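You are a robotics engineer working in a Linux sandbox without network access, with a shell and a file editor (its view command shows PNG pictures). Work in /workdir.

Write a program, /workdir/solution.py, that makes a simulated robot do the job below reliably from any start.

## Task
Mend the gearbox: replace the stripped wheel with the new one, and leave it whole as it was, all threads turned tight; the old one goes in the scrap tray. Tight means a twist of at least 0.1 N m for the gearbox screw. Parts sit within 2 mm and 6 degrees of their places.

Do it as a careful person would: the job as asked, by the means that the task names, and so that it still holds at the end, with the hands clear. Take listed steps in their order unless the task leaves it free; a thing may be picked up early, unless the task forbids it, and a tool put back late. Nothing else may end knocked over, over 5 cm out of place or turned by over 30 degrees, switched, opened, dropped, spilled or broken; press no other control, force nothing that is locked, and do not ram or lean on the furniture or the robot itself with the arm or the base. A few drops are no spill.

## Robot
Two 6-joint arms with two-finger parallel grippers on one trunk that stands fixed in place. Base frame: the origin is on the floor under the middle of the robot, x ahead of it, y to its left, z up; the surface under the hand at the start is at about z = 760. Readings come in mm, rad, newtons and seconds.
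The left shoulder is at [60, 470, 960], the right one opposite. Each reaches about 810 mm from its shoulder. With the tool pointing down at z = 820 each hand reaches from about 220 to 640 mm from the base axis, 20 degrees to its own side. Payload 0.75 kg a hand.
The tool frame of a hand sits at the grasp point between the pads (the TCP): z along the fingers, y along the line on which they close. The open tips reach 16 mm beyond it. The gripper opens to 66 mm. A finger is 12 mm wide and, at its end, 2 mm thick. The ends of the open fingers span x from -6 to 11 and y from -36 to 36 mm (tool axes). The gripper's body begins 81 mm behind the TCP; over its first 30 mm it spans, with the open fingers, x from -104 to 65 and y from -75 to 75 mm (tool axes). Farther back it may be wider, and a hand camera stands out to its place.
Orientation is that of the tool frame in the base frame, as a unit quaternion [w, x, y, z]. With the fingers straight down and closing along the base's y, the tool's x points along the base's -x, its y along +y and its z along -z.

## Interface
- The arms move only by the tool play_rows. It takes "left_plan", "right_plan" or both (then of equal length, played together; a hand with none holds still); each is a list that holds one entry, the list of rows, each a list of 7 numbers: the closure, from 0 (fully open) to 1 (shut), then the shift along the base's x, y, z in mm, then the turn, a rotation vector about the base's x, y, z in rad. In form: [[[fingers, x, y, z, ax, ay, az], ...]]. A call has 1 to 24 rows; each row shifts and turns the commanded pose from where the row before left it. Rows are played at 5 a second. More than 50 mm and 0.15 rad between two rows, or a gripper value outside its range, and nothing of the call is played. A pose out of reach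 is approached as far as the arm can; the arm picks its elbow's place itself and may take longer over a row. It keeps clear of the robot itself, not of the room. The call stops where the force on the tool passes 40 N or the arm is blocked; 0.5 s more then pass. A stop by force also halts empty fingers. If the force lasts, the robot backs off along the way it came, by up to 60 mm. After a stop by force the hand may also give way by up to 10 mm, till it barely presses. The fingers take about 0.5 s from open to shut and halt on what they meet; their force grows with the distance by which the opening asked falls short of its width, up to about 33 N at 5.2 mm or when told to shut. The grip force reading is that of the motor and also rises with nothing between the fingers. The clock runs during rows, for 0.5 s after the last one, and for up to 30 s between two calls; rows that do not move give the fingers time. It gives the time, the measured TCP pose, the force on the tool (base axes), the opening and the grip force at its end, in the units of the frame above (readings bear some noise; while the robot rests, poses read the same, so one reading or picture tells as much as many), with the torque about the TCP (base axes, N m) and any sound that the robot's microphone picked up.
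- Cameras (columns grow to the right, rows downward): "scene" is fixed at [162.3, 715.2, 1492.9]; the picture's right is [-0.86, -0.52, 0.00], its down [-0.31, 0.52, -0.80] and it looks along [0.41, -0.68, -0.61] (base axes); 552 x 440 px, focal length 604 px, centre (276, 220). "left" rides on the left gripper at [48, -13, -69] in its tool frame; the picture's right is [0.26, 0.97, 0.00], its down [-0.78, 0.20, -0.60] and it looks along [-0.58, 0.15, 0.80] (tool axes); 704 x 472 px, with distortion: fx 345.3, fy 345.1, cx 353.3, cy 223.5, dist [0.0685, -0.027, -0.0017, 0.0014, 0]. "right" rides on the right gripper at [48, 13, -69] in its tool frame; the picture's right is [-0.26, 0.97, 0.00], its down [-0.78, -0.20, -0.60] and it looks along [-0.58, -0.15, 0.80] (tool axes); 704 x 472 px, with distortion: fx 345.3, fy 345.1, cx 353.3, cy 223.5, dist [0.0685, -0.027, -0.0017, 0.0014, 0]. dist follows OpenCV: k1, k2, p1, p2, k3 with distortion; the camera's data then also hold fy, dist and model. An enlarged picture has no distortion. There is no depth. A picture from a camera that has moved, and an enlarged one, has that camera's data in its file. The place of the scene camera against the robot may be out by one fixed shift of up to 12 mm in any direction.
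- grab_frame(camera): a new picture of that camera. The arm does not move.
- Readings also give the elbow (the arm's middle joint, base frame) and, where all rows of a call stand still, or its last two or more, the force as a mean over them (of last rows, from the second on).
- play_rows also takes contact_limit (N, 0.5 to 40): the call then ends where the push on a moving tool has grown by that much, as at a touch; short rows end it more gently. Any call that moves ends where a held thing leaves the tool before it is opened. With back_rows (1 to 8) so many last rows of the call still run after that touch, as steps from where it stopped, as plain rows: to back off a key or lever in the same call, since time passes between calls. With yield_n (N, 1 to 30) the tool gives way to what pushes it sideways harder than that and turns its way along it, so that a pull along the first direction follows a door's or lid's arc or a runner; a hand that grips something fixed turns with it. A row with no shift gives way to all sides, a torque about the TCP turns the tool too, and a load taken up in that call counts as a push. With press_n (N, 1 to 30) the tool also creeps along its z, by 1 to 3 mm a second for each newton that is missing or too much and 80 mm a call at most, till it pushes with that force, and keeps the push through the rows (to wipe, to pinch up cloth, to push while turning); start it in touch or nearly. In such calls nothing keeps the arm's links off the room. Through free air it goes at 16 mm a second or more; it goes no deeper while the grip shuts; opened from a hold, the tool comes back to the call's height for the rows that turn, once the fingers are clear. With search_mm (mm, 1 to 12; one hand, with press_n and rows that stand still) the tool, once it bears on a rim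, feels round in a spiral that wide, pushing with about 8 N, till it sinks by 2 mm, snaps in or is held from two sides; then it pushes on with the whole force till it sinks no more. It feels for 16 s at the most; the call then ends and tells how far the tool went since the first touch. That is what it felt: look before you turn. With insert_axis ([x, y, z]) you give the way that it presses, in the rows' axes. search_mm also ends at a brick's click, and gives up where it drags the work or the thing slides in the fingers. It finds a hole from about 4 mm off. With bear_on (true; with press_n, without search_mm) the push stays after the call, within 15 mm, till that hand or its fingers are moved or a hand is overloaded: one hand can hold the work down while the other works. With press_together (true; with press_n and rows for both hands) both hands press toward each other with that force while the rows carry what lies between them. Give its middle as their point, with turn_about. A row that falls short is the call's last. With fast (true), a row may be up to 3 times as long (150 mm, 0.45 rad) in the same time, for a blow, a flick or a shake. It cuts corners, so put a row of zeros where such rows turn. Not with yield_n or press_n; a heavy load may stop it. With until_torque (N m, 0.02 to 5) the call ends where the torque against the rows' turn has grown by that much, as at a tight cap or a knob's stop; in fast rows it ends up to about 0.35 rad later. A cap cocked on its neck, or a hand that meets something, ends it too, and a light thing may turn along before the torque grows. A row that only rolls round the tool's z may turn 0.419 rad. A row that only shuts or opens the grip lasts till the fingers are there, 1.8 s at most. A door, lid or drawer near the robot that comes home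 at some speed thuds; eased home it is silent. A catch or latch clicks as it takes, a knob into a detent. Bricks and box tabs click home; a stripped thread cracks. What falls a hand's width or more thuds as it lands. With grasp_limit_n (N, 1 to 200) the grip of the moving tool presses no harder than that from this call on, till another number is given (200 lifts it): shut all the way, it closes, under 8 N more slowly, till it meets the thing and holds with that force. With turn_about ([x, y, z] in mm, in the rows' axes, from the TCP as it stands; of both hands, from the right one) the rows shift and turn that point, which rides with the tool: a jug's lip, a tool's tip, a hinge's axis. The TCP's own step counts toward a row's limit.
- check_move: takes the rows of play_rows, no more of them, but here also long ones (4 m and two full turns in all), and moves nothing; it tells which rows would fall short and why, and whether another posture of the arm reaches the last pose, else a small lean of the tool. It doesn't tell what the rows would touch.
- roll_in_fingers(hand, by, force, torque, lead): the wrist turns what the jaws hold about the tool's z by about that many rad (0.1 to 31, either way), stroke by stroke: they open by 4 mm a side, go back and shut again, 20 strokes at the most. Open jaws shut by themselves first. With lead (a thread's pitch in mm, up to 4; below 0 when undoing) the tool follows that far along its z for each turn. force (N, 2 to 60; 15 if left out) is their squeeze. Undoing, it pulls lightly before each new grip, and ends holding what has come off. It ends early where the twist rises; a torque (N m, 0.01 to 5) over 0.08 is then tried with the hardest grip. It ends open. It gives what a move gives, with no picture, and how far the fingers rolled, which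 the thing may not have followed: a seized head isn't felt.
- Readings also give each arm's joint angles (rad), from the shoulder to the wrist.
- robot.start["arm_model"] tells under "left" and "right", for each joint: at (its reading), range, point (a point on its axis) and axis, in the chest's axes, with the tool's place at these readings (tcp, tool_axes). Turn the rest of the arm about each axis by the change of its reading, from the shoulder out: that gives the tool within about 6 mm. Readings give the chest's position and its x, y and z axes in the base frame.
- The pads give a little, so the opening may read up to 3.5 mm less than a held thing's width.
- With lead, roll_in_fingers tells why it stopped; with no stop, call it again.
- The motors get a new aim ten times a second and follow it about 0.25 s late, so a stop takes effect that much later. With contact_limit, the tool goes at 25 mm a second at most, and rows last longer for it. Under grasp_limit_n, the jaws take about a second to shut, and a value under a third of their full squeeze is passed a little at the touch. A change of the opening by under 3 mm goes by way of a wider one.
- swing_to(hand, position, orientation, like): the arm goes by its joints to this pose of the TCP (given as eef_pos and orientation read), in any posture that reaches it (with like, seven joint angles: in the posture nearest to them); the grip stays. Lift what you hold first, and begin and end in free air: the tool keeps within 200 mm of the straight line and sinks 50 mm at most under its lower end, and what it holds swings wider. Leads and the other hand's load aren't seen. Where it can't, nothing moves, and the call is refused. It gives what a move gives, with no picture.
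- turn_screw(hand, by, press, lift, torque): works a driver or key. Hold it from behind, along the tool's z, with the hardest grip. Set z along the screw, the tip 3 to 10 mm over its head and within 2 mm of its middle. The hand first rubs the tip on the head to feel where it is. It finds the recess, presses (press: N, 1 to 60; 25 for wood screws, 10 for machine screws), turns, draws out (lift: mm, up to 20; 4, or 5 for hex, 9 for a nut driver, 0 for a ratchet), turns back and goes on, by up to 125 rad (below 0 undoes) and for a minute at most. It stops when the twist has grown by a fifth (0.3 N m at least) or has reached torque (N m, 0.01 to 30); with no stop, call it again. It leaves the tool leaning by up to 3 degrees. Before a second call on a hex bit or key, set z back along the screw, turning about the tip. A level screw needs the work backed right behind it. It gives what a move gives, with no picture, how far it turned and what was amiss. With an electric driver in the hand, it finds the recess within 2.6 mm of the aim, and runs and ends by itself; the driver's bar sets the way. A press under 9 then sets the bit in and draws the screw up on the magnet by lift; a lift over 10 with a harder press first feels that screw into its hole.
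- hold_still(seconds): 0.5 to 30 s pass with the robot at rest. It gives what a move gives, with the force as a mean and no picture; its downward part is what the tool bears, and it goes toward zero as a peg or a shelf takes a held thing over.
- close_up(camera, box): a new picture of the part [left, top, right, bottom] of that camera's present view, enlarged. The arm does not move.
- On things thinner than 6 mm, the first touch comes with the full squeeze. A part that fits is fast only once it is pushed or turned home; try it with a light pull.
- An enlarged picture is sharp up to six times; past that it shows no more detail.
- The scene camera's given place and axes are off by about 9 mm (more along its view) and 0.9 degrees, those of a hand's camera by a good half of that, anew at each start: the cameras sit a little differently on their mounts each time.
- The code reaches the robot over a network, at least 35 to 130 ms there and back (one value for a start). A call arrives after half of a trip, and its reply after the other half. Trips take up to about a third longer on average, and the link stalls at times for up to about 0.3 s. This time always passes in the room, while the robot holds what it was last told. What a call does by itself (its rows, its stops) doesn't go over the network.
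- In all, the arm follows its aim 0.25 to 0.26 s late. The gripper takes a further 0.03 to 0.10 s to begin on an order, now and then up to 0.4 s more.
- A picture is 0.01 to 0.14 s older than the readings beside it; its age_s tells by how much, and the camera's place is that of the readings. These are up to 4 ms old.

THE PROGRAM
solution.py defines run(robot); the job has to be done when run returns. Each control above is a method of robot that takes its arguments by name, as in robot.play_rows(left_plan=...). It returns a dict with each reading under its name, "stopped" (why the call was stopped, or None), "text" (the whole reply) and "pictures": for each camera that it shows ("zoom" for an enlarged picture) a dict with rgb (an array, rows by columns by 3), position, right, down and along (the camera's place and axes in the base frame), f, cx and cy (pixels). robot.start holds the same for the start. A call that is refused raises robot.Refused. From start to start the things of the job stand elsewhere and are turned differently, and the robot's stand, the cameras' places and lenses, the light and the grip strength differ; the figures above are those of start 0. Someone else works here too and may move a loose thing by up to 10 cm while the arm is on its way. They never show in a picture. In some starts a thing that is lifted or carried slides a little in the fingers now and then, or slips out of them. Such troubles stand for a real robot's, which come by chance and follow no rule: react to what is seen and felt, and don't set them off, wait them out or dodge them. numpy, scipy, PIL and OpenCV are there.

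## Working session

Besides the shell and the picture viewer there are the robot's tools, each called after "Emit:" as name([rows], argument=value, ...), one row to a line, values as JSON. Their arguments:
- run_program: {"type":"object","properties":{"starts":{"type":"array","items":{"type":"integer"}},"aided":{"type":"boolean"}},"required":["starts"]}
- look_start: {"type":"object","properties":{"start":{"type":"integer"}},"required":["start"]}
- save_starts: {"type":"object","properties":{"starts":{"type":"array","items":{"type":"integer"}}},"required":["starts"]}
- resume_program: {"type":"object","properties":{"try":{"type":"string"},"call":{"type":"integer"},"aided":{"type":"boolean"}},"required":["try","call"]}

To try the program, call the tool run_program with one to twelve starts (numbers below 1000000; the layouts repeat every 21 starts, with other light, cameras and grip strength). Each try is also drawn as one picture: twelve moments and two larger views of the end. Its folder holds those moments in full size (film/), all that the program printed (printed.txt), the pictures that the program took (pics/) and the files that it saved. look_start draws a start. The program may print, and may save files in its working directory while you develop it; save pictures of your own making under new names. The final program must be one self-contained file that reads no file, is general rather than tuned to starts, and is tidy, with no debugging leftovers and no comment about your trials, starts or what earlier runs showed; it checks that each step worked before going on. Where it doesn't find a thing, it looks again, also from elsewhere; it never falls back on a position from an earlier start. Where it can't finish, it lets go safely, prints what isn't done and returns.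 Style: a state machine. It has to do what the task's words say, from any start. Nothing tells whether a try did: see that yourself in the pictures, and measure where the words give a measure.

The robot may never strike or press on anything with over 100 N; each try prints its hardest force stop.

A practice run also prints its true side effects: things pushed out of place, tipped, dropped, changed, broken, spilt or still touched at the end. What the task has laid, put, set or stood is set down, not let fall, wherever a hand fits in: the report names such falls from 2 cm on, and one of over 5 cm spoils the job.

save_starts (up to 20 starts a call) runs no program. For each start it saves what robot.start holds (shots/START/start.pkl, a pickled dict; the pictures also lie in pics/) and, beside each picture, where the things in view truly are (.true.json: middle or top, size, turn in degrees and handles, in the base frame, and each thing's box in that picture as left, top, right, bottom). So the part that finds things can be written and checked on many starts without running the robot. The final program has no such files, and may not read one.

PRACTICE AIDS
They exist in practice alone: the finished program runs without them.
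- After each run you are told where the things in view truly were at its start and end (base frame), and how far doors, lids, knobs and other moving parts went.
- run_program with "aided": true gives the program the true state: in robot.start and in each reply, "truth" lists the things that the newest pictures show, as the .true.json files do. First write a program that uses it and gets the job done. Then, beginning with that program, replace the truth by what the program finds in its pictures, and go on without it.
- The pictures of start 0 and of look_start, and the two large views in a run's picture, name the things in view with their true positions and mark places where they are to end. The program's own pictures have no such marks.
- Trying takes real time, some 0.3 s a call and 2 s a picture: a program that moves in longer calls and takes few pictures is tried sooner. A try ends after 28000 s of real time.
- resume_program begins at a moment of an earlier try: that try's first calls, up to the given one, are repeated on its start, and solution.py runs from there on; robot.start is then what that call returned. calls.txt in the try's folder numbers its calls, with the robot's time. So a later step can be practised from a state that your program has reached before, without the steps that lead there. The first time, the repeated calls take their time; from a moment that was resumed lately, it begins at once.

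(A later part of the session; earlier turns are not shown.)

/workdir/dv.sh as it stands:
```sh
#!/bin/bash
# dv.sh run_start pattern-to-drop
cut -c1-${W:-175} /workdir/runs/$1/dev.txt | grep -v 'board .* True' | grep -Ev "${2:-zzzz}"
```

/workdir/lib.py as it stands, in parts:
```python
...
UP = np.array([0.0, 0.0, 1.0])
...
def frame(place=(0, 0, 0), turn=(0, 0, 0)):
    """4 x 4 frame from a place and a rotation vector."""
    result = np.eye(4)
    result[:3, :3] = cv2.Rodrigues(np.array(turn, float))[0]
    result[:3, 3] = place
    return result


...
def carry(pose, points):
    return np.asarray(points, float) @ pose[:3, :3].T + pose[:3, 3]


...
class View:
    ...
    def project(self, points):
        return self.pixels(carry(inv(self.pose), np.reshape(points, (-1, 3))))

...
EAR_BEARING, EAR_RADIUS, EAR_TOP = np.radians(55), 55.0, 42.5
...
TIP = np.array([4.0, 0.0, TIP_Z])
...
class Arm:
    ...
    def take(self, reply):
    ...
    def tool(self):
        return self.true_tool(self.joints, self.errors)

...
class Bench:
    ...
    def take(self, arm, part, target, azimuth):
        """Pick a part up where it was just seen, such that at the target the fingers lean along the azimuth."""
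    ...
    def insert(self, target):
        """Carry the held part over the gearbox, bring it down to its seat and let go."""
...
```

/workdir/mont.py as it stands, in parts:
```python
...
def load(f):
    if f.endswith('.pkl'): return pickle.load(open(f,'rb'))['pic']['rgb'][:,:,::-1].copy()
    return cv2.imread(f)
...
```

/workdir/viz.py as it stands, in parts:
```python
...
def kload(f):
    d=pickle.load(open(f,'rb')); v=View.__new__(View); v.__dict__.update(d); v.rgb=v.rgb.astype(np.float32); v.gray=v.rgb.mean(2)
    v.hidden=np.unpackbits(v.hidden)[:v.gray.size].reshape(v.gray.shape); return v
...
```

```bash
cd /workdir && python3 - <<'E'
import pickle,numpy as np
L=pickle.load(open('runs/053_start157/log.pkl','rb'))
for n,name,k,r in L:
    if 383<=n<=390:
        print(n,name,r['time_s'],r['left_eef_pos'],r['left_orientation'],r['left_wrist_force'],r['left_joint angles'],r['stopped'])
        if name=='play_rows': print(np.round(np.array(k['left_plan'][0]),2))
E
sed -n 380,392p runs/053_start157/calls.txt | cut -c1-200; cat runs/053_start157/printed.txt
```

```text
383 play_rows 700.9 [480.1, 173.1, 897.9] [0.072, 0.54, 0.839, -0.002] [-0.4, 1.7, 2.2] [0.616, 0.522, 0.0, 1.37, -0.003, 1.108, -0.525] None
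[[ 0.000e+00 -2.240e+00  7.400e-01  2.910e+00  0.000e+00  0.000e+00
   0.000e+00]
 [ 0.000e+00 -1.720e+00 -7.400e-01  6.660e+00 -5.000e-02  1.000e-02
   2.400e-01]
 [ 0.000e+00 -2.470e+00  3.900e-01 -8.000e-02 -4.000e-02  3.000e-02
   2.400e-01]
 [ 0.000e+00 -2.480e+00  4.200e-01 -9.000e-02 -4.000e-02  3.000e-02
   2.400e-01]
 [ 0.000e+00 -2.500e+00  4.500e-01 -9.000e-02 -4.000e-02  3.000e-02
   2.400e-01]
 [ 0.000e+00 -3.600e-01  5.400e-01 -1.185e+01  1.000e-02  2.000e-02
  -0.000e+00]
 [ 0.000e+00 -1.140e+00  5.400e-01 -8.630e+00  1.000e-02  1.000e-02
   0.000e+00]]
380 697.0 s grab_frame
381 698.0 s close_up
382 698.9 s swing_to
383 700.9 s play_rows
384 701.0 s grab_frame
385 701.8 s close_up
386 728.3 s swing_to
387 730.6 s play_rows
388 732.5 s play_rows
389 734.2 s play_rows
390 735.4 s play_rows
391 736.2 s swing_to
392 738.5 s play_rows
[335] the screw lies where no hand can take it
[360] the screw lies where no hand can take it
[388] the left arm was stopped: stopped in row 5 (left hand): the force on the tool passed its limit at 42 N (the readings are from after the stop); the commanded pose is now the measured one
[445] BACK T(-31,-46,46 y-45 t0)
[445] END t 849 cpu 193Traceback (most recent call last):
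  File "<stdin>", line 5, in <module>
KeyError: 'time_s'
```

View /workdir/runs/053_start157/v0385_screw.jpg

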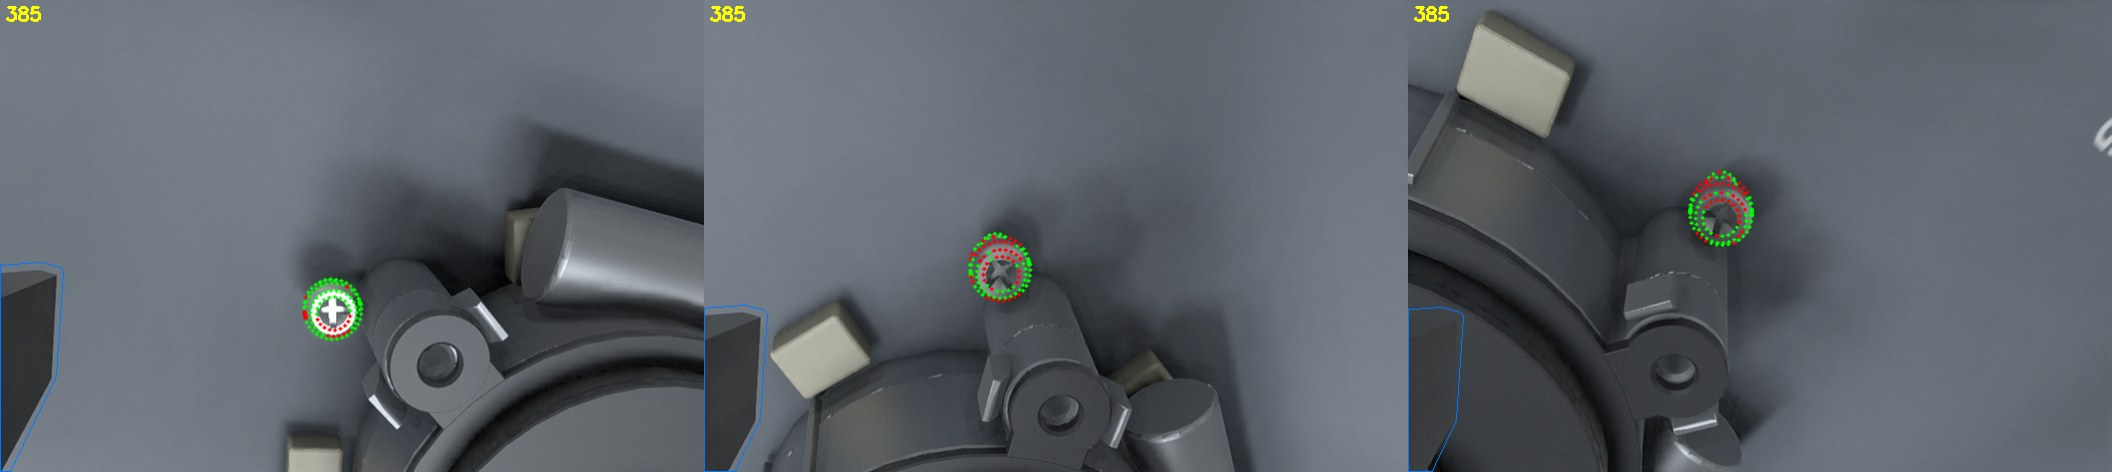

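```bash
cd /workdir && python3 - <<'E'
import pickle,numpy as np
np.set_printoptions(suppress=True,linewidth=200)
L=pickle.load(open('runs/053_start157/log.pkl','rb'))
for n,name,k,r in L:
    if 386<=n<=390:
        print(n,name,r['time_s'],r['left_eef_pos'],r['left_orientation'],r['left_wrist_force'],r['left_torque'],r['left_joint angles'],r['left_finger_gap'])
        if name=='play_rows': print(np.round(np.array(k['left_plan'][0]),2))
E
python3 - <<'E'
import sys; sys.path.insert(0,'/workdir')
import pickle,numpy as np, harness
from lib import *
from builtins import print
np.set_printoptions(suppress=True,linewidth=200,precision=1)
S=pickle.load(open('/workdir/runs/053_start157/states.pkl','rb'))
print([k for k in S if 380<k<395])
job=pickle.loads(S[385]); a=job.left
L={n:r for n,name,k,r in pickle.load(open('/workdir/runs/053_start157/log.pkl','rb'))}
print('goal',carry(job.bench.tried[-1],TIP),job.bench.tried[-1][:3,:3])
for n in (386,387,388,389):
    a.take(L[n]); print(n,carry(a.tool,TIP), a.tool[:3,1],a.tool[:3,2])
E
```

```text
386 swing_to 728.3 [477.6, 172.7, 894.0] [0.065, 0.541, 0.838, -0.001] [-2.1, 0.6, -2.9] [-0.01, -0.09, 0.09] [0.62, 0.529, 0.0, 1.37, -0.005, 1.114, -0.525] 66.0
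387 play_rows 730.6 [486.0, 152.2, 828.8] [0.145, 0.63, 0.752, -0.13] [-8.9, 4.9, 9.9] [-0.11, 0.01, -0.01] [0.527, 0.625, 0.0, 1.491, 0.422, 0.82, -1.126] 19.2
[[  0.71  -2.52   1.08  -0.17   0.     0.01  -0.  ]
 [  0.71   4.38  -8.91  12.81  -0.11  -0.03  -0.09]
 [  0.71   3.35  -8.03   0.16  -0.08  -0.03  -0.08]
 [  0.71   5.2   -6.17   0.32  -0.08  -0.04  -0.06]
 [  0.71   7.09  -3.9    0.51  -0.07  -0.05  -0.05]
 [  0.71  -0.75   0.03 -12.84   0.01   0.02  -0.  ]
 [  0.71  -6.26   3.85 -43.01   0.04   0.07   0.  ]
 [  0.71  -6.26   3.85 -43.01   0.04   0.07   0.  ]]
388 play_rows 732.5 [488.7, 152.7, 828.7] [0.151, 0.63, 0.75, -0.133] [0.5, 0.2, 2.6] [-0.01, 0.01, 0.07] [0.522, 0.627, 0.0, 1.491, 0.438, 0.813, -1.148] 24.4
[[  0.71   4.19  -1.67   8.3   -0.01  -0.02  -0.  ]
 [  0.71   6.42   5.19 -13.27   0.01  -0.02  -0.02]
 [  0.71  -5.11  -2.23  -1.27  -0.     0.01   0.  ]
 [  0.71  -8.88  -4.55  -5.    -0.     0.02   0.01]
 [  0.71   0.32  -0.37 -15.43  -0.     0.01   0.02]]
389 play_rows 734.2 [487.4, 154.0, 856.7] [0.159, 0.642, 0.739, -0.127] [4.8, -2.8, -3.4] [-0.03, 0.03, 0.0] [0.522, 0.569, 0.0, 1.491, 0.415, 0.853, -1.15] 29.8
[[ 0.55  0.    0.    0.    0.    0.    0.  ]
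 [ 0.55  1.2  -0.32  6.18 -0.   -0.01 -0.  ]
 [ 0.55 -1.59  1.4  31.28 -0.   -0.03 -0.02]]
390 play_rows 735.4 [493.7, 150.9, 905.4] [0.203, 0.644, 0.729, -0.117] [7.8, -3.0, -2.7] [-0.07, 0.05, 0.0] [0.522, 0.476, 0.0, 1.491, 0.414, 0.853, -1.15] 29.8
[[ 0.55 -0.35  0.02 -3.04  0.    0.   -0.  ]
 [ 0.55  2.42 -1.4  25.19 -0.02 -0.04 -0.  ]
 [ 0.55  2.42 -1.4  25.19 -0.02 -0.04 -0.  ]]
[381, 383, 384, 385, 390, 392, 393, 394]
goal [30.  58.4 11.4] [[-0.2  1.   0.1]
 [ 0.9  0.2 -0.4]
 [-0.4 -0.  -0.9]]
386 [ 21.7  80.8 106.7] [0.9 0.4 0.1] [ 0.1 -0.1 -1. ]
387 [31.6 58.2 41.9] [1.  0.2 0. ] [ 0.1 -0.4 -0.9]
388 [34.3 58.6 41.8] [1.  0.2 0. ] [ 0.1 -0.4 -0.9]
389 [33.5 59.6 70. ] [1.  0.2 0. ] [ 0.1 -0.4 -0.9]
```

```bash
cd /workdir && cat dev_lost.py; cat dev_chaos.py; for d in runs/049_* runs/050_* runs/052_*; do echo "== $d: $(md5sum < $d/solution.py | cut -c1-6)"; cut -c1-330 $d/printed.txt | head -8; done
```

```text
import sys,os,pickle; sys.path.insert(0,'/workdir')
import harness, numpy as np
from lib import *
from harness import say, keep, truth
from builtins import print
RESUME=None
def screws():
    return [t for t in harness.SPY.truth if t['name']=='gearbox screw']
def place(t): return np.array(t['centre'],float)-harness.SPY.origin
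def astray(t): return t['tilt']>14 or place(t)[2]<30
def pull_out(job,s,rnd):
    job.bench.use(s.arm); a=s.arm
    s.rise(); s.hover(s.span(.5)[0]); s.grip()
    a.glide(raised(a.tool,8),raised(a.tool,18))
    a.glide(frame(rnd.uniform(13,24)*heading(bearing(s.place)+rnd.uniform(-1.1,1.1)))@a.tool)
    a.set_gap(20); harness.SPY.hold_still(seconds=1.5); a.glide(raised(a.tool,25)); s.angle=None
@harness.guarded
def run(robot):
    n=int(os.getcwd().split('start')[-1]); rnd=np.random.default_rng(n)
    job=harness.begin(robot,*(RESUME or ())); b=job.bench; arm=job.left
    while job.state is not State.COVER_OFF:
        try: job.state=job.step()
        except Trouble as t: say(t); b.let_go()
    bad=False
    for k in range(6 if n in (147,150,155,163) else 0):
        try:
            pose=b.find_ready(COVER,arm)
            S=screws(); bad=len(S)<2 or any(map(astray,S))
            print('|',k,truth('gearbox screw'),end=' ')
            if bad or k==5: break
            seated=abs(pose[2,3]-34)<1.5 and norm(pose[:2,3])<6
            if seated: b.gearbox=frame(pose[:3,3]*[1,1,0],UP*yaw_of(pose))
            b.take(arm,COVER,b.seat(COVER),arm.azimuth(np.zeros(3)))
            if not seated: b.insert(b.seat(COVER)); continue
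            arm.set_gap(COVER.width+rnd.uniform(3,8)); harness.SPY.hold_still(seconds=1); b.held=None
            arm.set_gap(45); arm.glide(raised(arm.tool,20))
        except Trouble as t: say(t); b.let_go()
    for _ in range(3*(n in (147,150,155,163))):
        try:
            b.find(COVER,arm); job.fit(COVER); break
        except Trouble as t: say(t); b.let_go()
    if not bad:
        for s in job.screws:
            try: pull_out(job,s,rnd)
            except Trouble as t: say(t); b.let_go()
    for s in job.screws:
        for roll in (0,1.7,-1.7):
            v=b.look_at(s.arm,s.place*1.3,roll,distance=110); S=screws()
            keep(v,'wide',truth=[(place(t),t['yaw'],t['tilt']) for t in S],ear=s.place,gearbox=b.gearbox)
            for t in S:
                if astray(t) and norm(place(t)[:2]-s.place[:2])<75 and v.shows(place(t)[None])[0]:
                    keep(s.arm.look_closely(place(t),120),'close',truth=[(place(t),t['yaw'],t['tilt'])],ear=s.place,gearbox=b.gearbox)
    job.state=State.DO_UP_SCREWS
    say('LAST',truth('gearbox screw'))
import sys,os; sys.path.insert(0,'/workdir')
import harness
from lib import State
N=None
PLAN={65:{},69:{'new wheel':[.72]},
 50:{'cover':[.12,N,N,.62],'thrust ring':[.25,N,N,.6]},
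 51:{'cover':[.3,N,N,.8],'new wheel':[.85]},
 52:{'thrust ring':[.12,N,N,.72],'new wheel':[.78]},
 54:{'cover':[.5],'stripped wheel':[.12],'new wheel':[.93]},
 56:{'thrust ring':[.4],'stripped wheel':[.22],'new wheel':[.68]},
 57:{'stripped wheel':[.35],'thrust ring':[N,.9],'cover':[N,.9]},
 58:{'thrust ring':[.52],'stripped wheel':[.48],'cover':[N,.4]},
 63:{'stripped wheel':[.6],'thrust ring':[N,.8],'cover':[N,.7]},
 64:{'cover':[.2],'stripped wheel':[.72],'new wheel':[.6]},
 67:{'cover':[.4],'stripped wheel':[.86],'thrust ring':[N,.55]}}
@harness.guarded
def run(robot):
    n=int(os.getcwd().split('start')[-1]); harness.DROPS=PLAN[n]; harness.MAX_LOOKS=16; harness.MAX_FAIL=9
    if n not in (65,69): harness.STOP_AT=State.DO_UP_SCREWS
    harness.begin(robot).run()
== runs/049_start126: eb4341
0@0 1@33 2@211 [229] take off the cover: the cover has left the fingers
2@230 3@256 4@278 5@310 6@348 [360] fit the thrust ring: the thrust ring has left the fingers
6@361 [372] fit the thrust ring: the thrust ring lies where the left hand cannot take it
6@373 [380] fit the thrust ring: the thrust ring lies where the left hand cannot take it
6@381 [388] fit the thrust ring: the thrust ring lies where the left hand cannot take it
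6@389 [396] fit the thrust ring: the thrust ring lies where the left hand cannot take it
6@397 [415] fit the thrust ring: the fingers missed the thrust ring
6@416 [439] fit the thrust ring: the left hand does not get down to its place
== runs/049_start127: eb4341
0@0 1@33 2@187 3@217 4@240 5@270 6@304 7@328 8@355 [527] TIGHT right lean 0 weak [-80.0, -108.0, -111.0, -116.0] full -162.0
[712] TIGHT right lean 0 weak [-179.0, 158.0, 158.0, 155.0] full 118.0
9@712 [715] The gearbox is mended.
[715] places ['(-2.1,3.4,0.0)', '(0.1,2.7,0.0)']
[778] DRIVER right lean 0 ('y', 118.0) [(0.16, 117.0), (0.23, 117.0), (0.13, 117.0), (-0.01, 117.0), (0.2, 117.0), (0.58, 117.0), (0.84, 113.0), (0.92, 109.0), (1.04, 104.0)]
[778] END t 1237 cpu 82
== runs/049_start128: eb4341
0@0 1@33 2@187 3@221 4@242 5@273 6@308 7@332 8@365 [538] TIGHT right lean 9 weak [-176.0, 175.0, 174.0, 174.0] full 158.0
[729] TIGHT right lean 0 weak [43.0, 6.0, 2.0, 2.0] full -46.0
9@729 [732] The gearbox is mended.
[732] places ['(0.9,3.2,0.0)', '(0.4,2.7,0.0)']
[788] DRIVER right lean 0 ('y', -46.0) [(0.15, -46.0), (0.09, -46.0), (0.1, -46.0), (0.12, -46.0), (0.51, -46.0), (0.82, -51.0), (0.9, -56.0), (0.95, -62.0), (1.05, -67.0)]
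[788] END t 1309 cpu 88
== runs/049_start129: eb4341
0@0 1@33 2@242 3@273 4@295 5@325 6@357 7@381 8@407 [611] TIGHT left lean 0 weak [-135.0, -176.0, 180.0, 178.0] full 123.0
[809] TIGHT left lean 0 weak [6.0, -29.0, -32.0, -33.0] full -87.0
9@809 [812] The gearbox is mended.
[812] places ['(0.1,-0.6,0.0)', '(-0.3,-2.3,0.0)']
[843] DRIVER left lean 0 ('y', -87.0) [(0.16, -86.0), (0.17, -86.0), (0.77, -90.0), (0.84, -95.0), (0.96, -101.0)]
[843] END t 1316 cpu 83
== runs/049_start130: eb4341
0@0 1@33 2@211 3@239 4@261 drop stripped wheel (58.6,-164.6,75.0) [282] put the stripped wheel in the scrap tray: the stripped wheel has left the fingers
4@283 5@377 6@410 7@435 8@460 [664] TIGHT left lean 0 weak [28.0, 16.0, 16.0, 14.0] full -32.0
[822] TIGHT right lean 0 weak [-105.0, -154.0, -157.0, -160.0] full 153.0
9@822 [825] The gearbox is mended.
[825] places ['(0.9,-1.4,0.0)', '(1.0,0.8,0.0)']
[875] DRIVER right lean 0 ('y', 153.0) [(0.14, 153.0), (0.13, 153.0), (0.09, 153.0), (0.17, 153.0), (0.21, 153.0), (0.74, 149.0), (0.82, 143.0), (0.94, 138.0), (0.97, 132.0)]
[875] END t 1413 cpu 159
== runs/049_start132: eb4341
0@0 1@33 2@204 3@238 4@260 5@290 drop new wheel (-4.0,67.6,73.4) [309] fit the new wheel: the new wheel has left the fingers
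5@310 6@366 7@420 8@446 [618] TIGHT right lean 11 weak [117.0, 69.0, 66.0, 66.0] full 34.0
[833] TIGHT right lean 0 weak [-154.0, -162.0, -162.0, -162.0] full 147.0
9@833 [836] The gearbox is mended.
[836] places ['(1.0,2.9,0.0)', '(1.1,3.6,0.0)']
[873] DRIVER right lean 0 ('y', 147.0) [(0.13, 147.0), (0.05, 147.0), (0.07, 147.0), (0.14, 147.0), (0.14, 147.0), (0.95, 146.0), (1.02, 140.0)]
[873] END t 1480 cpu 104
== runs/049_start133: eb4341
0@0 1@33 2@200 3@229 4@250 5@281 6@314 [335] fit the thrust ring: the left hand does not get down to its place
6@336 drop thrust ring (8.4,24.6,74.5) [354] fit the thrust ring: the thrust ring has left the fingers
6@355 [367] fit the thrust ring: the left hand does not get down to its place
6@368 [378] fit the thrust ring: the left hand does not get down to its place
6@379 [389] fit the thrust ring: the left hand does not get down to its place
6@390 [400] fit the thrust ring: the left hand does not get down to its place
6@401 [422] fit the thrust ring: the left hand does not get down to its place
[423] Not done: fit the thrust ring; fit the cover; turn the screws tight; take the hands away
== runs/049_start134: eb4341
0@0 1@33 2@234 3@263 4@286 5@318 6@349 7@372 8@398 [602] TIGHT left lean 0 weak [-166.0, 163.0, 160.0, 157.0] full 113.0
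[809] TIGHT left lean 0 weak [-132.0, -147.0, -149.0, -149.0] full 172.0
9@809 [812] The gearbox is mended.
[812] places ['(0.7,-0.5,0.0)', '(1.0,-1.8,0.0)']
[851] DRIVER left lean 5 ('y', 172.0) [(0.11, 172.0), (0.09, 172.0), (0.15, 172.0), (0.63, 170.0), (0.77, 164.0), (0.82, 159.0), (0.92, 153.0), (0.96, 149.0)]
[851] END t 1315 cpu 86
== runs/049_start135: eb4341
0@0 1@33 2@215 drop cover (-14.5,51.5,72.6) [237] take off the cover: the cover has left the fingers
2@238 3@266 drop thrust ring (6.9,10.0,73.4) [280] take off the thrust ring: the thrust ring has left the fingers
3@281 4@309 5@340 6@380 7@406 8@434 [649] TIGHT left lean 0 weak [-7.0, -14.0, -18.0, -20.0] full -51.0
[872] TIGHT right lean 0 weak [-118.0, -127.0, -129.0, -129.0] full -153.0
9@872 [875] The gearbox is mended.
[875] places ['(0.5,0.4,0.0)', '(1.6,1.7,0.0)']
[954] DRIVER right lean 0 ('y', -153.0) [(0.13, -153.0), (0.2, -153.0), (0.55, -155.0), (0.64, -161.0), (0.71, -166.0), (0.8, -172.0), (0.84, -177.0), (0.94, 179.0), (0.98, 174.0)]
[954] END t 1572 cpu 112
== runs/049_start138: eb4341
0@0 1@33 2@241 [258] take off the cover: the left arm was stopped: stopped (left hand): the held thing left the tool; the commanded pose is now the measured one
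2@259 3@283 4@304 drop stripped wheel (10.9,-28.9,70.0) [324] put the stripped wheel in the scrap tray: the stripped wheel has left the fingers
4@325 5@356 drop new wheel (-14.7,60.0,73.4) [375] fit the new wheel: the new wheel has left the fingers
5@376 6@427 7@451 8@478 [698] TIGHT left lean 0 weak [-167.0, 171.0, 169.0, 167.0] full 138.0
[721] turn the screws tight: the left hand does not get down to its place
8@722 [746] turn the screws tight: the left hand does not get down to its place
8@747 [771] turn the screws tight: the left hand does not get down to its place
8@772 [796] turn the screws tight: the left hand does not get down to its place
== runs/049_start139: eb4341
0@0 1@33 2@212 3@241 drop thrust ring (-11.0,14.9,73.3) [257] take off the thrust ring: the thrust ring has left the fingers
3@258 [278] take off the thrust ring: the left hand does not get down to its place
3@279 [286] take off the thrust ring: the left hand does not get down to its place
3@287 [294] take off the thrust ring: the left hand does not get down to its place
3@295 [302] take off the thrust ring: the left hand does not get down to its place
3@303 [310] take off the thrust ring: the left hand does not get down to its place
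3@311 [329] take off the thrust ring: the left hand does not get down to its place
[330] Not done: take off the thrust ring; put the stripped wheel in the scrap tray; fit the new wheel; fit the thrust ring; fit the cover; turn the screws tight; take the hands away
== runs/049_start143: eb4341
0@0 1@33 2@227 3@255 4@279 drop stripped wheel (31.2,-84.1,74.2) [299] put the stripped wheel in the scrap tray: the stripped wheel has left the fingers
4@300 [378] too many looks
[378] END t 700 cpu 150
== runs/050_start147: a03c2f
0@0 1@33 Traceback (most recent call last):
  File "/workdir/harness.py", line 157, in run
    try: f(robot)
         ~^^^^^^^
  File "solution.py", line 19, in run
    print('|',k,harness.P(pose),truth('gearbox screw'),end=' ')
    ~~~~~^^^^^^^^^^^^^^^^^^^^^^^^^^^^^^^^^^^^^^^^^^^^^^^^^^^^^^
TypeError: say() got an unexpected keyword argument 'end'
== runs/050_start148: a03c2f
0@0 1@33 Traceback (most recent call last):
  File "/workdir/harness.py", line 157, in run
    try: f(robot)
         ~^^^^^^^
  File "solution.py", line 19, in run
    print('|',k,harness.P(pose),truth('gearbox screw'),end=' ')
    ~~~~~^^^^^^^^^^^^^^^^^^^^^^^^^^^^^^^^^^^^^^^^^^^^^^^^^^^^^^
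TypeError: say() got an unexpected keyword argument 'end'
== runs/050_start149: a03c2f
0@0 1@33 Traceback (most recent call last):
  File "/workdir/harness.py", line 157, in run
    try: f(robot)
         ~^^^^^^^
  File "solution.py", line 19, in run
    print('|',k,harness.P(pose),truth('gearbox screw'),end=' ')
    ~~~~~^^^^^^^^^^^^^^^^^^^^^^^^^^^^^^^^^^^^^^^^^^^^^^^^^^^^^^
TypeError: say() got an unexpected keyword argument 'end'
== runs/050_start150: a03c2f
0@0 1@33 Traceback (most recent call last):
  File "/workdir/harness.py", line 157, in run
    try: f(robot)
         ~^^^^^^^
  File "solution.py", line 19, in run
    print('|',k,harness.P(pose),truth('gearbox screw'),end=' ')
    ~~~~~^^^^^^^^^^^^^^^^^^^^^^^^^^^^^^^^^^^^^^^^^^^^^^^^^^^^^^
TypeError: say() got an unexpected keyword argument 'end'
== runs/050_start152: a03c2f
0@0 1@32 Traceback (most recent call last):
  File "/workdir/harness.py", line 157, in run
    try: f(robot)
         ~^^^^^^^
  File "solution.py", line 19, in run
    print('|',k,harness.P(pose),truth('gearbox screw'),end=' ')
    ~~~~~^^^^^^^^^^^^^^^^^^^^^^^^^^^^^^^^^^^^^^^^^^^^^^^^^^^^^^
TypeError: say() got an unexpected keyword argument 'end'
== runs/050_start155: a03c2f
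0@0 1@33 Traceback (most recent call last):
  File "/workdir/harness.py", line 157, in run
    try: f(robot)
         ~^^^^^^^
  File "solution.py", line 19, in run
    print('|',k,harness.P(pose),truth('gearbox screw'),end=' ')
    ~~~~~^^^^^^^^^^^^^^^^^^^^^^^^^^^^^^^^^^^^^^^^^^^^^^^^^^^^^^
TypeError: say() got an unexpected keyword argument 'end'
== runs/050_start157: a03c2f
0@0 1@33 Traceback (most recent call last):
  File "/workdir/harness.py", line 157, in run
    try: f(robot)
         ~^^^^^^^
  File "solution.py", line 19, in run
    print('|',k,harness.P(pose),truth('gearbox screw'),end=' ')
    ~~~~~^^^^^^^^^^^^^^^^^^^^^^^^^^^^^^^^^^^^^^^^^^^^^^^^^^^^^^
TypeError: say() got an unexpected keyword argument 'end'
== runs/050_start163: a03c2f
0@0 1@33 Traceback (most recent call last):
  File "/workdir/harness.py", line 157, in run
    try: f(robot)
         ~^^^^^^^
  File "solution.py", line 19, in run
    print('|',k,harness.P(pose),truth('gearbox screw'),end=' ')
    ~~~~~^^^^^^^^^^^^^^^^^^^^^^^^^^^^^^^^^^^^^^^^^^^^^^^^^^^^^^
TypeError: say() got an unexpected keyword argument 'end'
== runs/052_start147: af24f7
0@0 1@33 | 0 T(33,44,53 y85 t0) T(-30,-45,53 y132 t0) [232] the cover has left the fingers
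| 1 T(33,44,53 y87 t0) T(-31,-45,53 y128 t0) | 2 T(32,48,55 y86 t6) T(-30,-43,61 y121 t6) [285] the cover does not go down to its place
| 3 T(2,171,15 y87 t0) T(-72,89,15 y111 t0) [311] the open gearbox is not to be made out
[325] the open gearbox is not to be made out
[339] the open gearbox is not to be made out
[360] LAST T(2,171,15 y87 t0) T(-72,89,15 y111 t0)
[360] END t 614 cpu 84
== runs/052_start148: af24f7
0@0 1@33 [262] LAST T(33,55,58 y-153 t0) T(-34,-64,15 y-79 t0)
[262] END t 460 cpu 53
== runs/052_start149: af24f7
0@0 1@33 [252] LAST T(37,44,58 y-135 t0) T(-34,-59,15 y7 t0)
[252] END t 454 cpu 55
== runs/052_start150: af24f7
0@0 1@33 | 0 T(29,45,53 y-136 t0) T(-32,-46,53 y-11 t0) | 1 T(29,45,53 y-135 t0) T(-32,-46,53 y-2 t0) | 2 T(17,75,15 y169 t180) T(-64,-34,14 y-106 t74) [286] LAST T(17,75,15 y169 t180) T(-64,-34,14 y-106 t74)
[286] END t 475 cpu 66
== runs/052_start155: af24f7
0@0 1@33 | 0 T(32,44,53 y-144 t0) T(-31,-46,53 y-66 t0) | 1 T(32,44,53 y-146 t0) T(-33,-43,55 y-77 t66) [267] LAST T(32,44,53 y-146 t0) T(-33,-43,55 y-77 t66)
[267] END t 444 cpu 65
== runs/052_start157: af24f7
0@0 1@32 [304] LAST T(34,67,13 y145 t75) T(-48,-53,15 y-80 t0)
[304] END t 526 cpu 54
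== runs/052_start163: af24f7
0@0 1@33 | 0 T(32,44,53 y-59 t0) T(-31,-46,53 y-24 t0) | 1 T(33,44,53 y-52 t0) T(-31,-46,51 y-25 t0) | 2 T(29,50,57 y-68 t57) T(-32,-45,67 y-20 t10) [307] the left hand does not get down to its place
[312] setting down: the left arm was stopped: stopped in row 7 (left hand): the force on the tool passed its limit at 48 N (the readings are from after the stop); the commanded pose is now the measured one
[328] the open gearbox is not to be made out
[341] the open gearbox is not to be made out
[360] LAST T(19,185,72 y-108 t11) T(-37,91,60 y9 t0)
[360] END t 622 cpu 92
```

```bash
cd /workdir && cat viz.py m24.py m25.py ed.py build.sh; cat > m26.py <<'E'
import sys; sys.path.insert(0,'/workdir')
from lib import *
from builtins import print
import viz
ims=[]
for n in (323,385):
  row=[]
  for i in range(3):
    v=viz.kload(f'runs/053_start157/k{n:04d}_round{i}.pkl')
    im=cv2.cvtColor(v.rgb.astype(np.uint8),cv2.COLOR_RGB2BGR).copy()
    def poly(p,c):
        cv2.polylines(im,[v.project(p).astype(np.int32)],True,c,1)
    a=np.linspace(0,6.28,30)
    poly(np.c_[52+11*np.cos(a),0*a+30,31+11*np.sin(a)],(0,0,255))
    for s in (-1,1):
        g=frame(turn=UP*EAR_BEARING)
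        poly(carry(g,[(49,s*10,42.5),(61,s*10,42.5),(61,s*12,42.5),(49,s*12,42.5)]),(0,255,0))
    row.append(cv2.resize(im,(640,430)))
  ims.append(np.hstack(row))
cv2.imwrite('v/m.png',np.vstack(ims))
E
python3 m26.py
```

```text
import lib,cv2,numpy as np,pickle
from lib import *
from mont import montage
np.set_printoptions(precision=2,suppress=True,linewidth=170)
def cam_of(p):
    T=np.eye(4); T[:3,:3]=Rotation.from_matrix(np.array([p['right'],p['down'],p['along']]).T).as_matrix(); T[:3,3]=p['position']; return T
def draw(v,items=(),text='',gamma=0.7,mask=True):
    im=(255*(v.rgb[:,:,::-1]/255.)**gamma).astype(np.uint8).copy()
    if mask:
        c,_=cv2.findContours(v.hidden.copy(),cv2.RETR_LIST,cv2.CHAIN_APPROX_SIMPLE); cv2.drawContours(im,c,-1,(255,120,0),1)
    for it in items:
        shape,pose=it[:2]; shape=shape.seen_from(carry(inv(pose),v.pose[:3,3])); ch=v.in_sight(shape,pose)
        if not ch.any(): continue
        z=np.sqrt(v.focal[0]/345)
        P,n,off,w=v.edge_offsets(shape,pose,ch,2*z)
        for p,o in zip(v.project(P),off): cv2.circle(im,tuple((p*16).astype(int)),20,(0,255,0) if abs(o)<z else (0,0,255),-1,cv2.LINE_AA,4)
    cv2.putText(im,text,(5,20),0,0.6,(0,255,255),2); return im
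def kload(f):
    d=pickle.load(open(f,'rb')); v=View.__new__(View); v.__dict__.update(d); v.rgb=v.rgb.astype(np.float32); v.gray=v.rgb.mean(2)
    v.hidden=np.unpackbits(v.hidden)[:v.gray.size].reshape(v.gray.shape); return v
def ray(v,uv):
    K=np.array([[v.focal[0],0,v.centre[0]],[0,v.focal[1],v.centre[1]],[0,0,1]]); n=cv2.undistortPoints(np.array(uv,float).reshape(-1,1,2),K,np.array(v.distortion,float)).reshape(-1,2)
    return np.c_[n,np.ones(len(n))]@v.pose[:3,:3].T
def back(v,uv,z):
    r=ray(v,uv); return v.pose[:3,3]+r*((z-v.pose[2,3])/r[:,2])[:,None]
def lines(im,v,P,col=(0,0,255),closed=True):
    cv2.polylines(im,[(v.project(np.array(P,float))*16).astype(np.int32)],closed,col,1,cv2.LINE_AA,4)
def ring(c,r): return np.array([np.array(c,float)+r*heading(a) for a in np.arange(60)*np.pi/30])
from viz import *
import glob,time,sys,lib
FITS=[]
old=Fit.__init__
def init(s,*a,**k): old(s,*a,**k); FITS.append(s)
Fit.__init__=init
for r in sys.argv[1:]:
    fs=sorted(glob.glob(f'runs/052_start{r}/k*wide.pkl'))
    for i in (0,3):
        vs=[kload(f) for f in fs[i:i+3]]; ear=vs[0].ear
        tr=min(vs[0].truth+vs[1].truth,key=lambda t:norm(t[0][:2]-ear[:2]))
        e=Fit(vs,EAR,frame(ear),[2,2,.01,.01,.01,.01],starts=8)
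        print(r,i,'truth',tr,'ear',e.pose[:2,3]-ear[:2],'%.2f'%e.share)
        for point,half,tilts in ((ear+UP*39,14,(0,.6,1.15)),(ear*1.3,45,(0,LYING,np.pi))):
            FITS.clear(); t=time.time(); p=spot_screw(vs,point,half,tilts); x=max(FITS,key=lambda f:f.score)
            print('    ',p is not None,carry(x.pose,SCREW_MIDDLE),'t%.0f'%np.degrees(tilt_of(x.pose)),'score %.0f n %d share %.2f'%(x.score,x.count,x.share),'%.0fs'%(time.time()-t))
import sys,pickle,time
from viz import *
import harness
def load(run):
    S=pickle.load(open(f'runs/{run}/states.pkl','rb')); j=pickle.loads(S[max(S)]); j.bench.tried=[]; j.bench.places.setdefault(NEW_WHEEL,frame((50,200,0))); return j
def plan(j,s,source):
    st=Stray(j.bench,s); out=[]
    for k in range(4):
        j.bench.tried=[]
        try: arm,g,t=j.bench.best_move(SCREW,source,st.moves(source))
        except Trouble: out.append('NONE'); break
        out.append('~'*int(abs(g[2,1])>.25)+'%s%.0f/%.1f>%.0f/%.1f%s'%(arm.name[0],np.degrees(np.pi-tilt_of(source@g)),arm.joints_for(source@g)[5],np.degrees(np.pi-tilt_of(t@g)),arm.joints_for(t@g)[5],'' if tilt_of(t)<.1 else '@(%.0f,%.0f t%.0f)'%(*t[:2,3],np.degrees(tilt_of(t)))))
        if tilt_of(t)<.1: break
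        source=resting(carry(t,SCREW_MIDDLE)*[1,1,0],LYING if tilt_of(t)<3 else np.pi,bearing(t[:3,2]))
    return ' '.join(out)
if __name__=='__main__':
  for r in sys.argv[1:]:
    j=load('052_start'+r)
    for s in j.screws:
        t=time.time(); print(r,s.arm.name,s.place[:2],'dist %.0f'%s.arm.distance(s.place))
        p=s.place*1.4
        for name,src in [('lying%d'%a,resting(p,LYING,np.radians(a))) for a in (0,90,180,270)]+[('up',resting(p,0,0)),('down',resting(p,np.pi,0))]+[('cock%d'%a,resting(s.place+UP*41+2*heading(bearing(s.place)+np.radians(a)),1.1,bearing(s.place)+np.radians(a))) for a in (0,100)]:
            print('    ',name,plan(j,s,src))
        print('   %.0fs'%(time.time()-t))
def edit(p,*pairs):
    s=open(p).read()
    for a,b in pairs:
        assert s.count(a)==1,(p,a,s.count(a))
        s=s.replace(a,b)
    open(p,'w').write(s)
def cut(p,a,b,new=''):
    s=open(p).read(); assert s.count(a)==1,(a,s.count(a)); i=s.index(a); j=s.index(b,i); open(p,'w').write(s[:i]+new+s[j:])
#!/bin/bash
cd /workdir; cat src/[a-z]_*.py > lib.py
```

View /workdir/v/m.png

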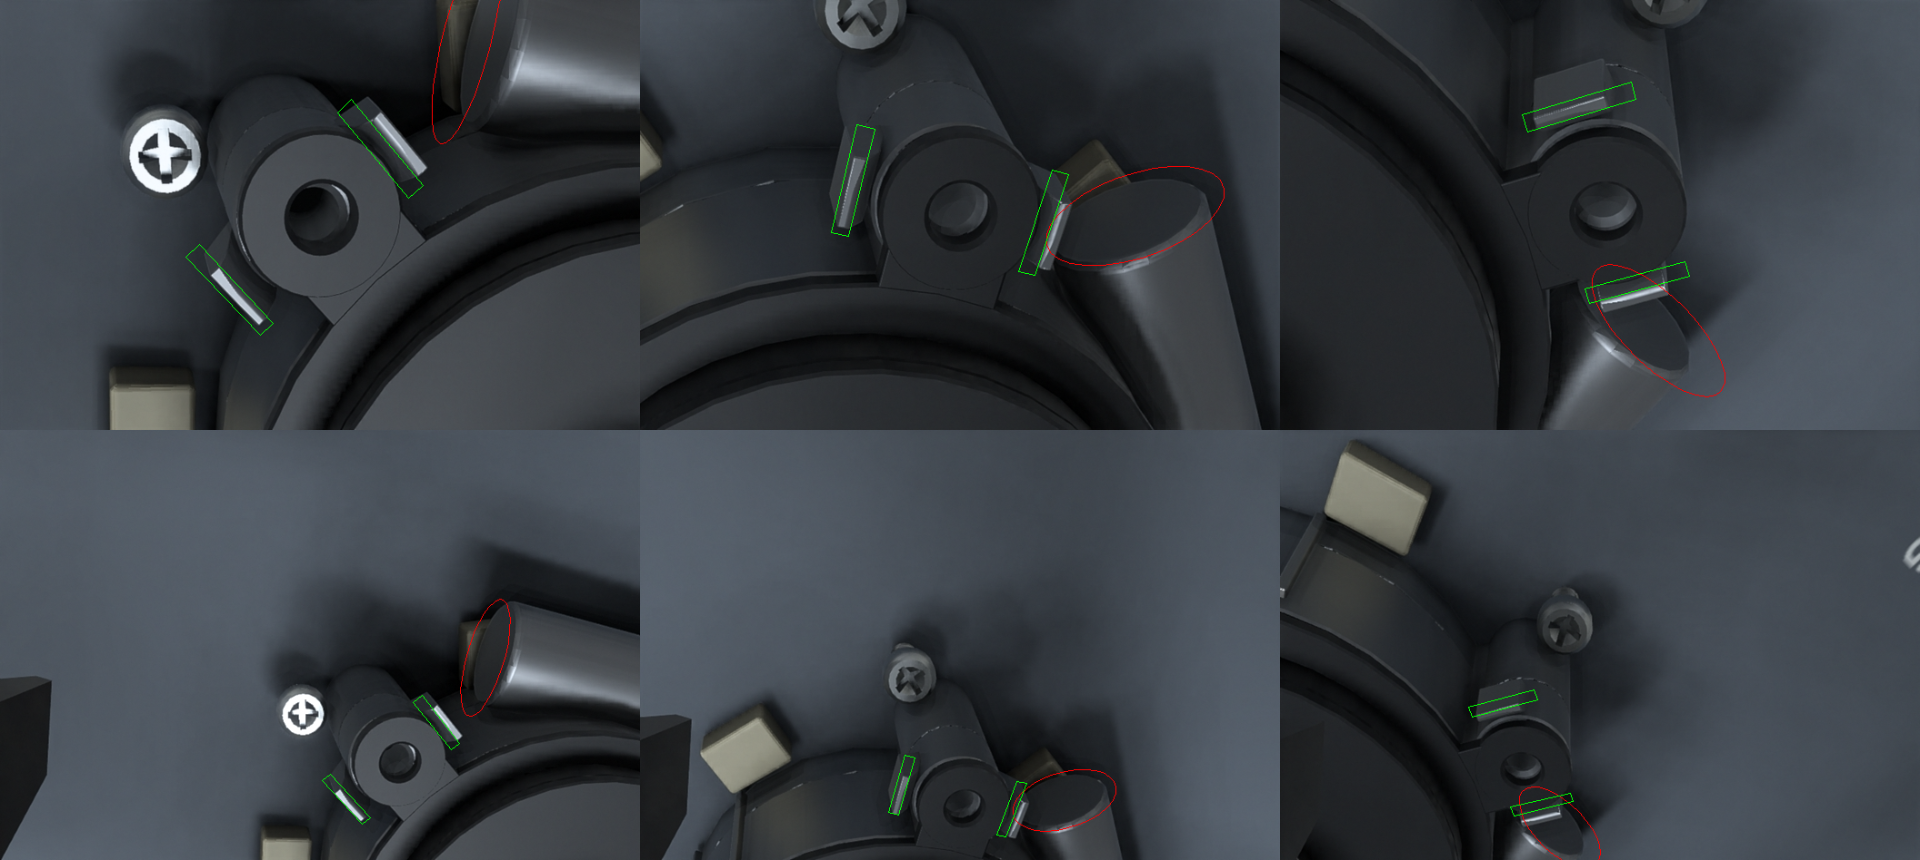

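```bash
cd /workdir && W=170 ./dv.sh 049_start133 | awk -F'[][ ]' '$2>=350 && $2<=390' | head -40; echo; W=170 ./dv.sh 049_start139 | awk -F'[][ ]' '$2>=255 && $2<=290' | head -30; echo; W=170 ./dv.sh 049_start126 | awk -F'[][ ]' '$2>=356 && $2<=440' | head -50
```

```text
[351 577]   DROP thrust ring (8.4,24.6,74.5 y57.7 t0.5)
[354 580] fit the thrust ring: the thrust ring has left the fingers
[355 582] ===== RING_ON
[358 584]   housing (-0.2,1.6,-0.0 y55.4 t0.0) n120 s0.81 dev0.7
[358 584]   seated thrust ring False (-0.1,1.3,44.4 y55.4 t0.2) n33 s0.38 dev1.0 light T(11,25,26 y-99 t23)
[361 587]   spot thrust ring 25 None   T(11,25,26 y-99 t23) 0.5s
[361 587]   spot thrust ring 130 None   T(11,25,26 y-99 t23) 0.7s
[361 587]   spot thrust ring 130 None   T(11,25,26 y-99 t23) 0.6s
[361 587]   slant thrust ring 130 True (11.9,23.3,29.0 y75.0 t21.4) dir 72 n65 s0.76 dev0.2 brass T(11,25,26 y-99 t23) 3.5s
[364 596]   slant thrust ring 20 True (11.5,22.3,30.0 y-174.5 t34.8) dir 102 n65 s0.72 dev0.3 brass T(11,25,26 y-99 t23) 3.6s
[364 596]   pick thrust ring (11.5,22.3,30.0 y-174.5 t34.8) lean 28.5 rel 7 room -0.4 46.0
[367 607]    down x1 miss (-6.2,-1.6,-11.6) lead (-4.1,2.2,-8.0,-4.9,2.4,-3.9) F [-3.5, 7.5, 19.3] bend 1.69
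[367 607] fit the thrust ring: the left hand does not get down to its place
[368 608] ===== RING_ON
[372 614]   housing (-0.2,1.8,-0.0 y55.3 t0.0) n124 s0.83 dev1.1
[372 614]   seated thrust ring False (-0.2,1.5,44.5 y55.3 t0.1) n38 s0.44 dev1.0 light T(11,25,26 y-101 t25)
[375 617]   slant thrust ring 20 True (12.9,22.5,32.4 y-35.6 t40.4) dir 118 n73 s0.82 dev0.7 brass T(11,25,26 y-101 t25) 2.9s
[375 617]   pick thrust ring (12.9,22.5,32.4 y-35.6 t40.4) lean 40.4 rel 0 room -1.5 37.0
[378 628]    down x1 miss (-7.3,2.2,-17.8) lead (-2.1,-0.4,-4.9,-10.9,1.6,3.5) F [-6.4, 10.0, 17.3] bend 1.87
[378 628] fit the thrust ring: the left hand does not get down to its place
[379 629] ===== RING_ON
[383 634]   housing (0.3,2.1,-0.0 y55.2 t0.0) n122 s0.80 dev0.8
[383 634]   seated thrust ring False (0.3,1.9,44.6 y55.2 t0.5) n38 s0.44 dev1.0 light T(12,25,27 y-101 t24)
[386 637]   slant thrust ring 20 True (14.4,21.4,29.7 y-119.6 t36.3) dir 131 n65 s0.71 dev0.2 brass T(12,25,27 y-101 t24) 2.7s
[386 637]   pick thrust ring (14.4,21.4,29.7 y-119.6 t36.3) lean 37.0 rel 8 room -1.2 49.2
[389 647]    down x1 miss (-7.0,1.5,-18.3) lead (-2.1,1.5,-4.3,-1.2,-0.9,-0.9) F [-6.7, 11.7, 22.2] bend 1.83
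[389 647] fit the thrust ring: the left hand does not get down to its place
[390 648] ===== RING_ON

[257 456] take off the thrust ring: the thrust ring has left the fingers
[258 457] ===== RING_OFF
[261 460]   spot thrust ring 25 None   T(-15,22,26 y-86 t19) 0.4s
[261 460]   spot thrust ring 130 None   T(-15,22,26 y-86 t19) 0.5s
[261 460]   spot thrust ring 130 None   T(-15,22,26 y-86 t19) 0.5s
[261 460]   slant thrust ring 130 True (-12.5,20.7,30.2 y-143.3 t36.9) dir 145 n68 s0.78 dev0.6 brass T(-15,22,26 y-86 t19) 2.9s
[264 467]   slant thrust ring 20 True (-12.7,21.0,29.5 y109.8 t18.7) dir 144 n62 s0.69 dev0.1 brass T(-15,22,26 y-86 t19) 3.1s
[264 467]   pick thrust ring (-12.7,21.0,29.5 y109.8 t18.7) lean 18.7 rel 0 room -1.2 54.7
[278 502]    down x12 miss (-0.6,1.7,-5.1) lead (1.2,1.6,-5.6,-1.5,-1.0,2.7) F [-3.1, 1.2, 18.1] bend 1.61
[278 502] take off the thrust ring: the left hand does not get down to its place
[279 503] ===== RING_OFF
[283 508]   slant thrust ring 20 True (-12.8,19.7,30.5 y95.5 t55.4) dir 142 n64 s0.74 dev0.0 brass T(-16,22,28 y-85 t11) 3.1s
[283 508]   pick thrust ring (-12.8,19.7,30.5 y95.5 t55.4) lean 37.1 rel 22 room -0.9 45.1
[286 518]    down x1 miss (-8.4,2.2,-15.8) lead (1.2,2.7,-4.9,-5.8,-2.8,5.9) F [-2.9, 7.6, 17.6] bend 1.89
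[286 518] take off the thrust ring: the left hand does not get down to its place
[287 520] ===== RING_OFF

[358 602]    down x1 miss (1.3,0.3,-0.8) lead (0.0,-0.9,-3.7,-1.5,-1.2,-4.3) F [-1.0, 1.1, 6.7] bend 1.24
[360 605] fit the thrust ring: the thrust ring has left the fingers
[361 607] ===== RING_ON
[364 609]   housing (0.5,0.5,-0.0 y54.9 t0.0) n146 s0.82 dev0.9
[364 609]   seated thrust ring False (0.5,0.4,43.6 y54.9 t0.5) n36 s0.42 dev0.6 light T(69,52,-2 y95 t20)
[368 614]   spot thrust ring 25 None   T(69,52,-2 y95 t20) 0.5s
[368 614]   spot thrust ring 130 (70.4,50.0,2.4 y0.8 t15.7) n54 s0.73 dev1.5 brass T(69,52,-2 y95 t20) 0.7s
[372 620]   spot thrust ring 25 (69.3,51.3,3.4 y1.9 t18.8) n67 s0.83 dev1.8 brass T(69,52,-2 y95 t20) 0.5s
[372 620] fit the thrust ring: the thrust ring lies where the left hand cannot take it
[373 626] ===== RING_ON
[376 628]   housing (0.5,0.8,-0.0 y54.8 t0.0) n134 s0.77 dev0.7
[376 628]   seated thrust ring False (0.7,1.1,43.3 y54.8 t0.9) n32 s0.37 dev1.0 light T(69,52,-2 y95 t20)
[380 634]   slant thrust ring 20 True (68.5,51.7,3.4 y133.0 t20.7) dir -24 n76 s0.88 dev0.1 brass T(69,52,-2 y95 t20) 2.8s
[380 634] fit the thrust ring: the thrust ring lies where the left hand cannot take it
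[381 642] ===== RING_ON
[384 646]   housing (0.4,0.7,-0.0 y54.9 t0.0) n145 s0.82 dev1.3
[384 646]   seated thrust ring False (0.5,0.7,43.2 y54.9 t0.4) n29 s0.34 dev0.5 light T(69,52,-2 y95 t20)
[388 651]   slant thrust ring 20 True (68.3,51.8,4.2 y-162.0 t21.0) dir -24 n75 s0.86 dev0.1 brass T(69,52,-2 y95 t20) 2.6s
[388 651] fit the thrust ring: the thrust ring lies where the left hand cannot take it
[389 659] ===== RING_ON
[392 663]   housing (0.5,0.5,0.0 y54.9 t0.0) n137 s0.79 dev0.6
[392 663]   seated thrust ring False (0.5,0.5,43.6 y54.9 t0.4) n33 s0.39 dev0.6 light T(69,52,-2 y95 t20)
[396 668]   slant thrust ring 20 True (68.3,52.0,4.5 y-119.4 t21.4) dir -27 n78 s0.91 dev0.2 brass T(69,52,-2 y95 t20) 2.6s
[396 668] fit the thrust ring: the thrust ring lies where the left hand cannot take it
[397 677] ===== RING_ON
[400 680]   housing (0.1,1.0,-0.0 y54.8 t0.0) n138 s0.78 dev1.5
[400 680]   seated thrust ring False (0.2,1.0,43.3 y54.8 t0.9) n31 s0.36 dev0.7 light T(69,52,-2 y95 t20)
[404 686]   slant thrust ring 20 True (68.5,50.0,3.7 y-70.1 t24.3) dir 70 n72 s0.84 dev0.2 brass T(69,52,-2 y95 t20) 3.0s
[404 686]   pick thrust ring (68.5,50.0,3.7 y-70.1 t24.3) lean 16.8 rel 8 room 5.6 17.2
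[414 712]    down x8 miss (-0.3,3.1,-2.2) lead (8.5,20.0,-2.6,-0.7,-6.2,-1.0) F [-1.2, 1.6, 15.9] bend 0.85
[415 713] fit the thrust ring: the fingers missed the thrust ring
[416 714] ===== RING_ON
[420 719]   housing (0.7,0.6,0.0 y54.8 t0.0) n127 s0.77 dev0.8
[420 719]   seated thrust ring False (0.7,0.6,41.8 y54.8 t0.6) n33 s0.38 dev0.4 light T(82,45,0 y136 t0)
[424 724]   slant thrust ring 20 True (82.7,44.2,-2.3 y-82.2 t2.2) dir 63 n74 s0.88 dev0.1 brass T(82,45,0 y136 t0) 3.2s
[424 724]   pick thrust ring (82.7,44.2,-2.3 y63.5 t2.2) lean 13.3 rel 13 room 1.5 -2.2
[439 758]    down x12 miss (-2.3,-1.7,-4.1) lead (1.9,4.6,-5.5,-3.7,-0.7,-2.1) F [-2.3, 8.5, 20.4] bend 0.89
[439 758] fit the thrust ring: the left hand does not get down to its place
[440 759] Not done: fit the thrust ring; fit the cover; turn the screws tight; take the hands away
```

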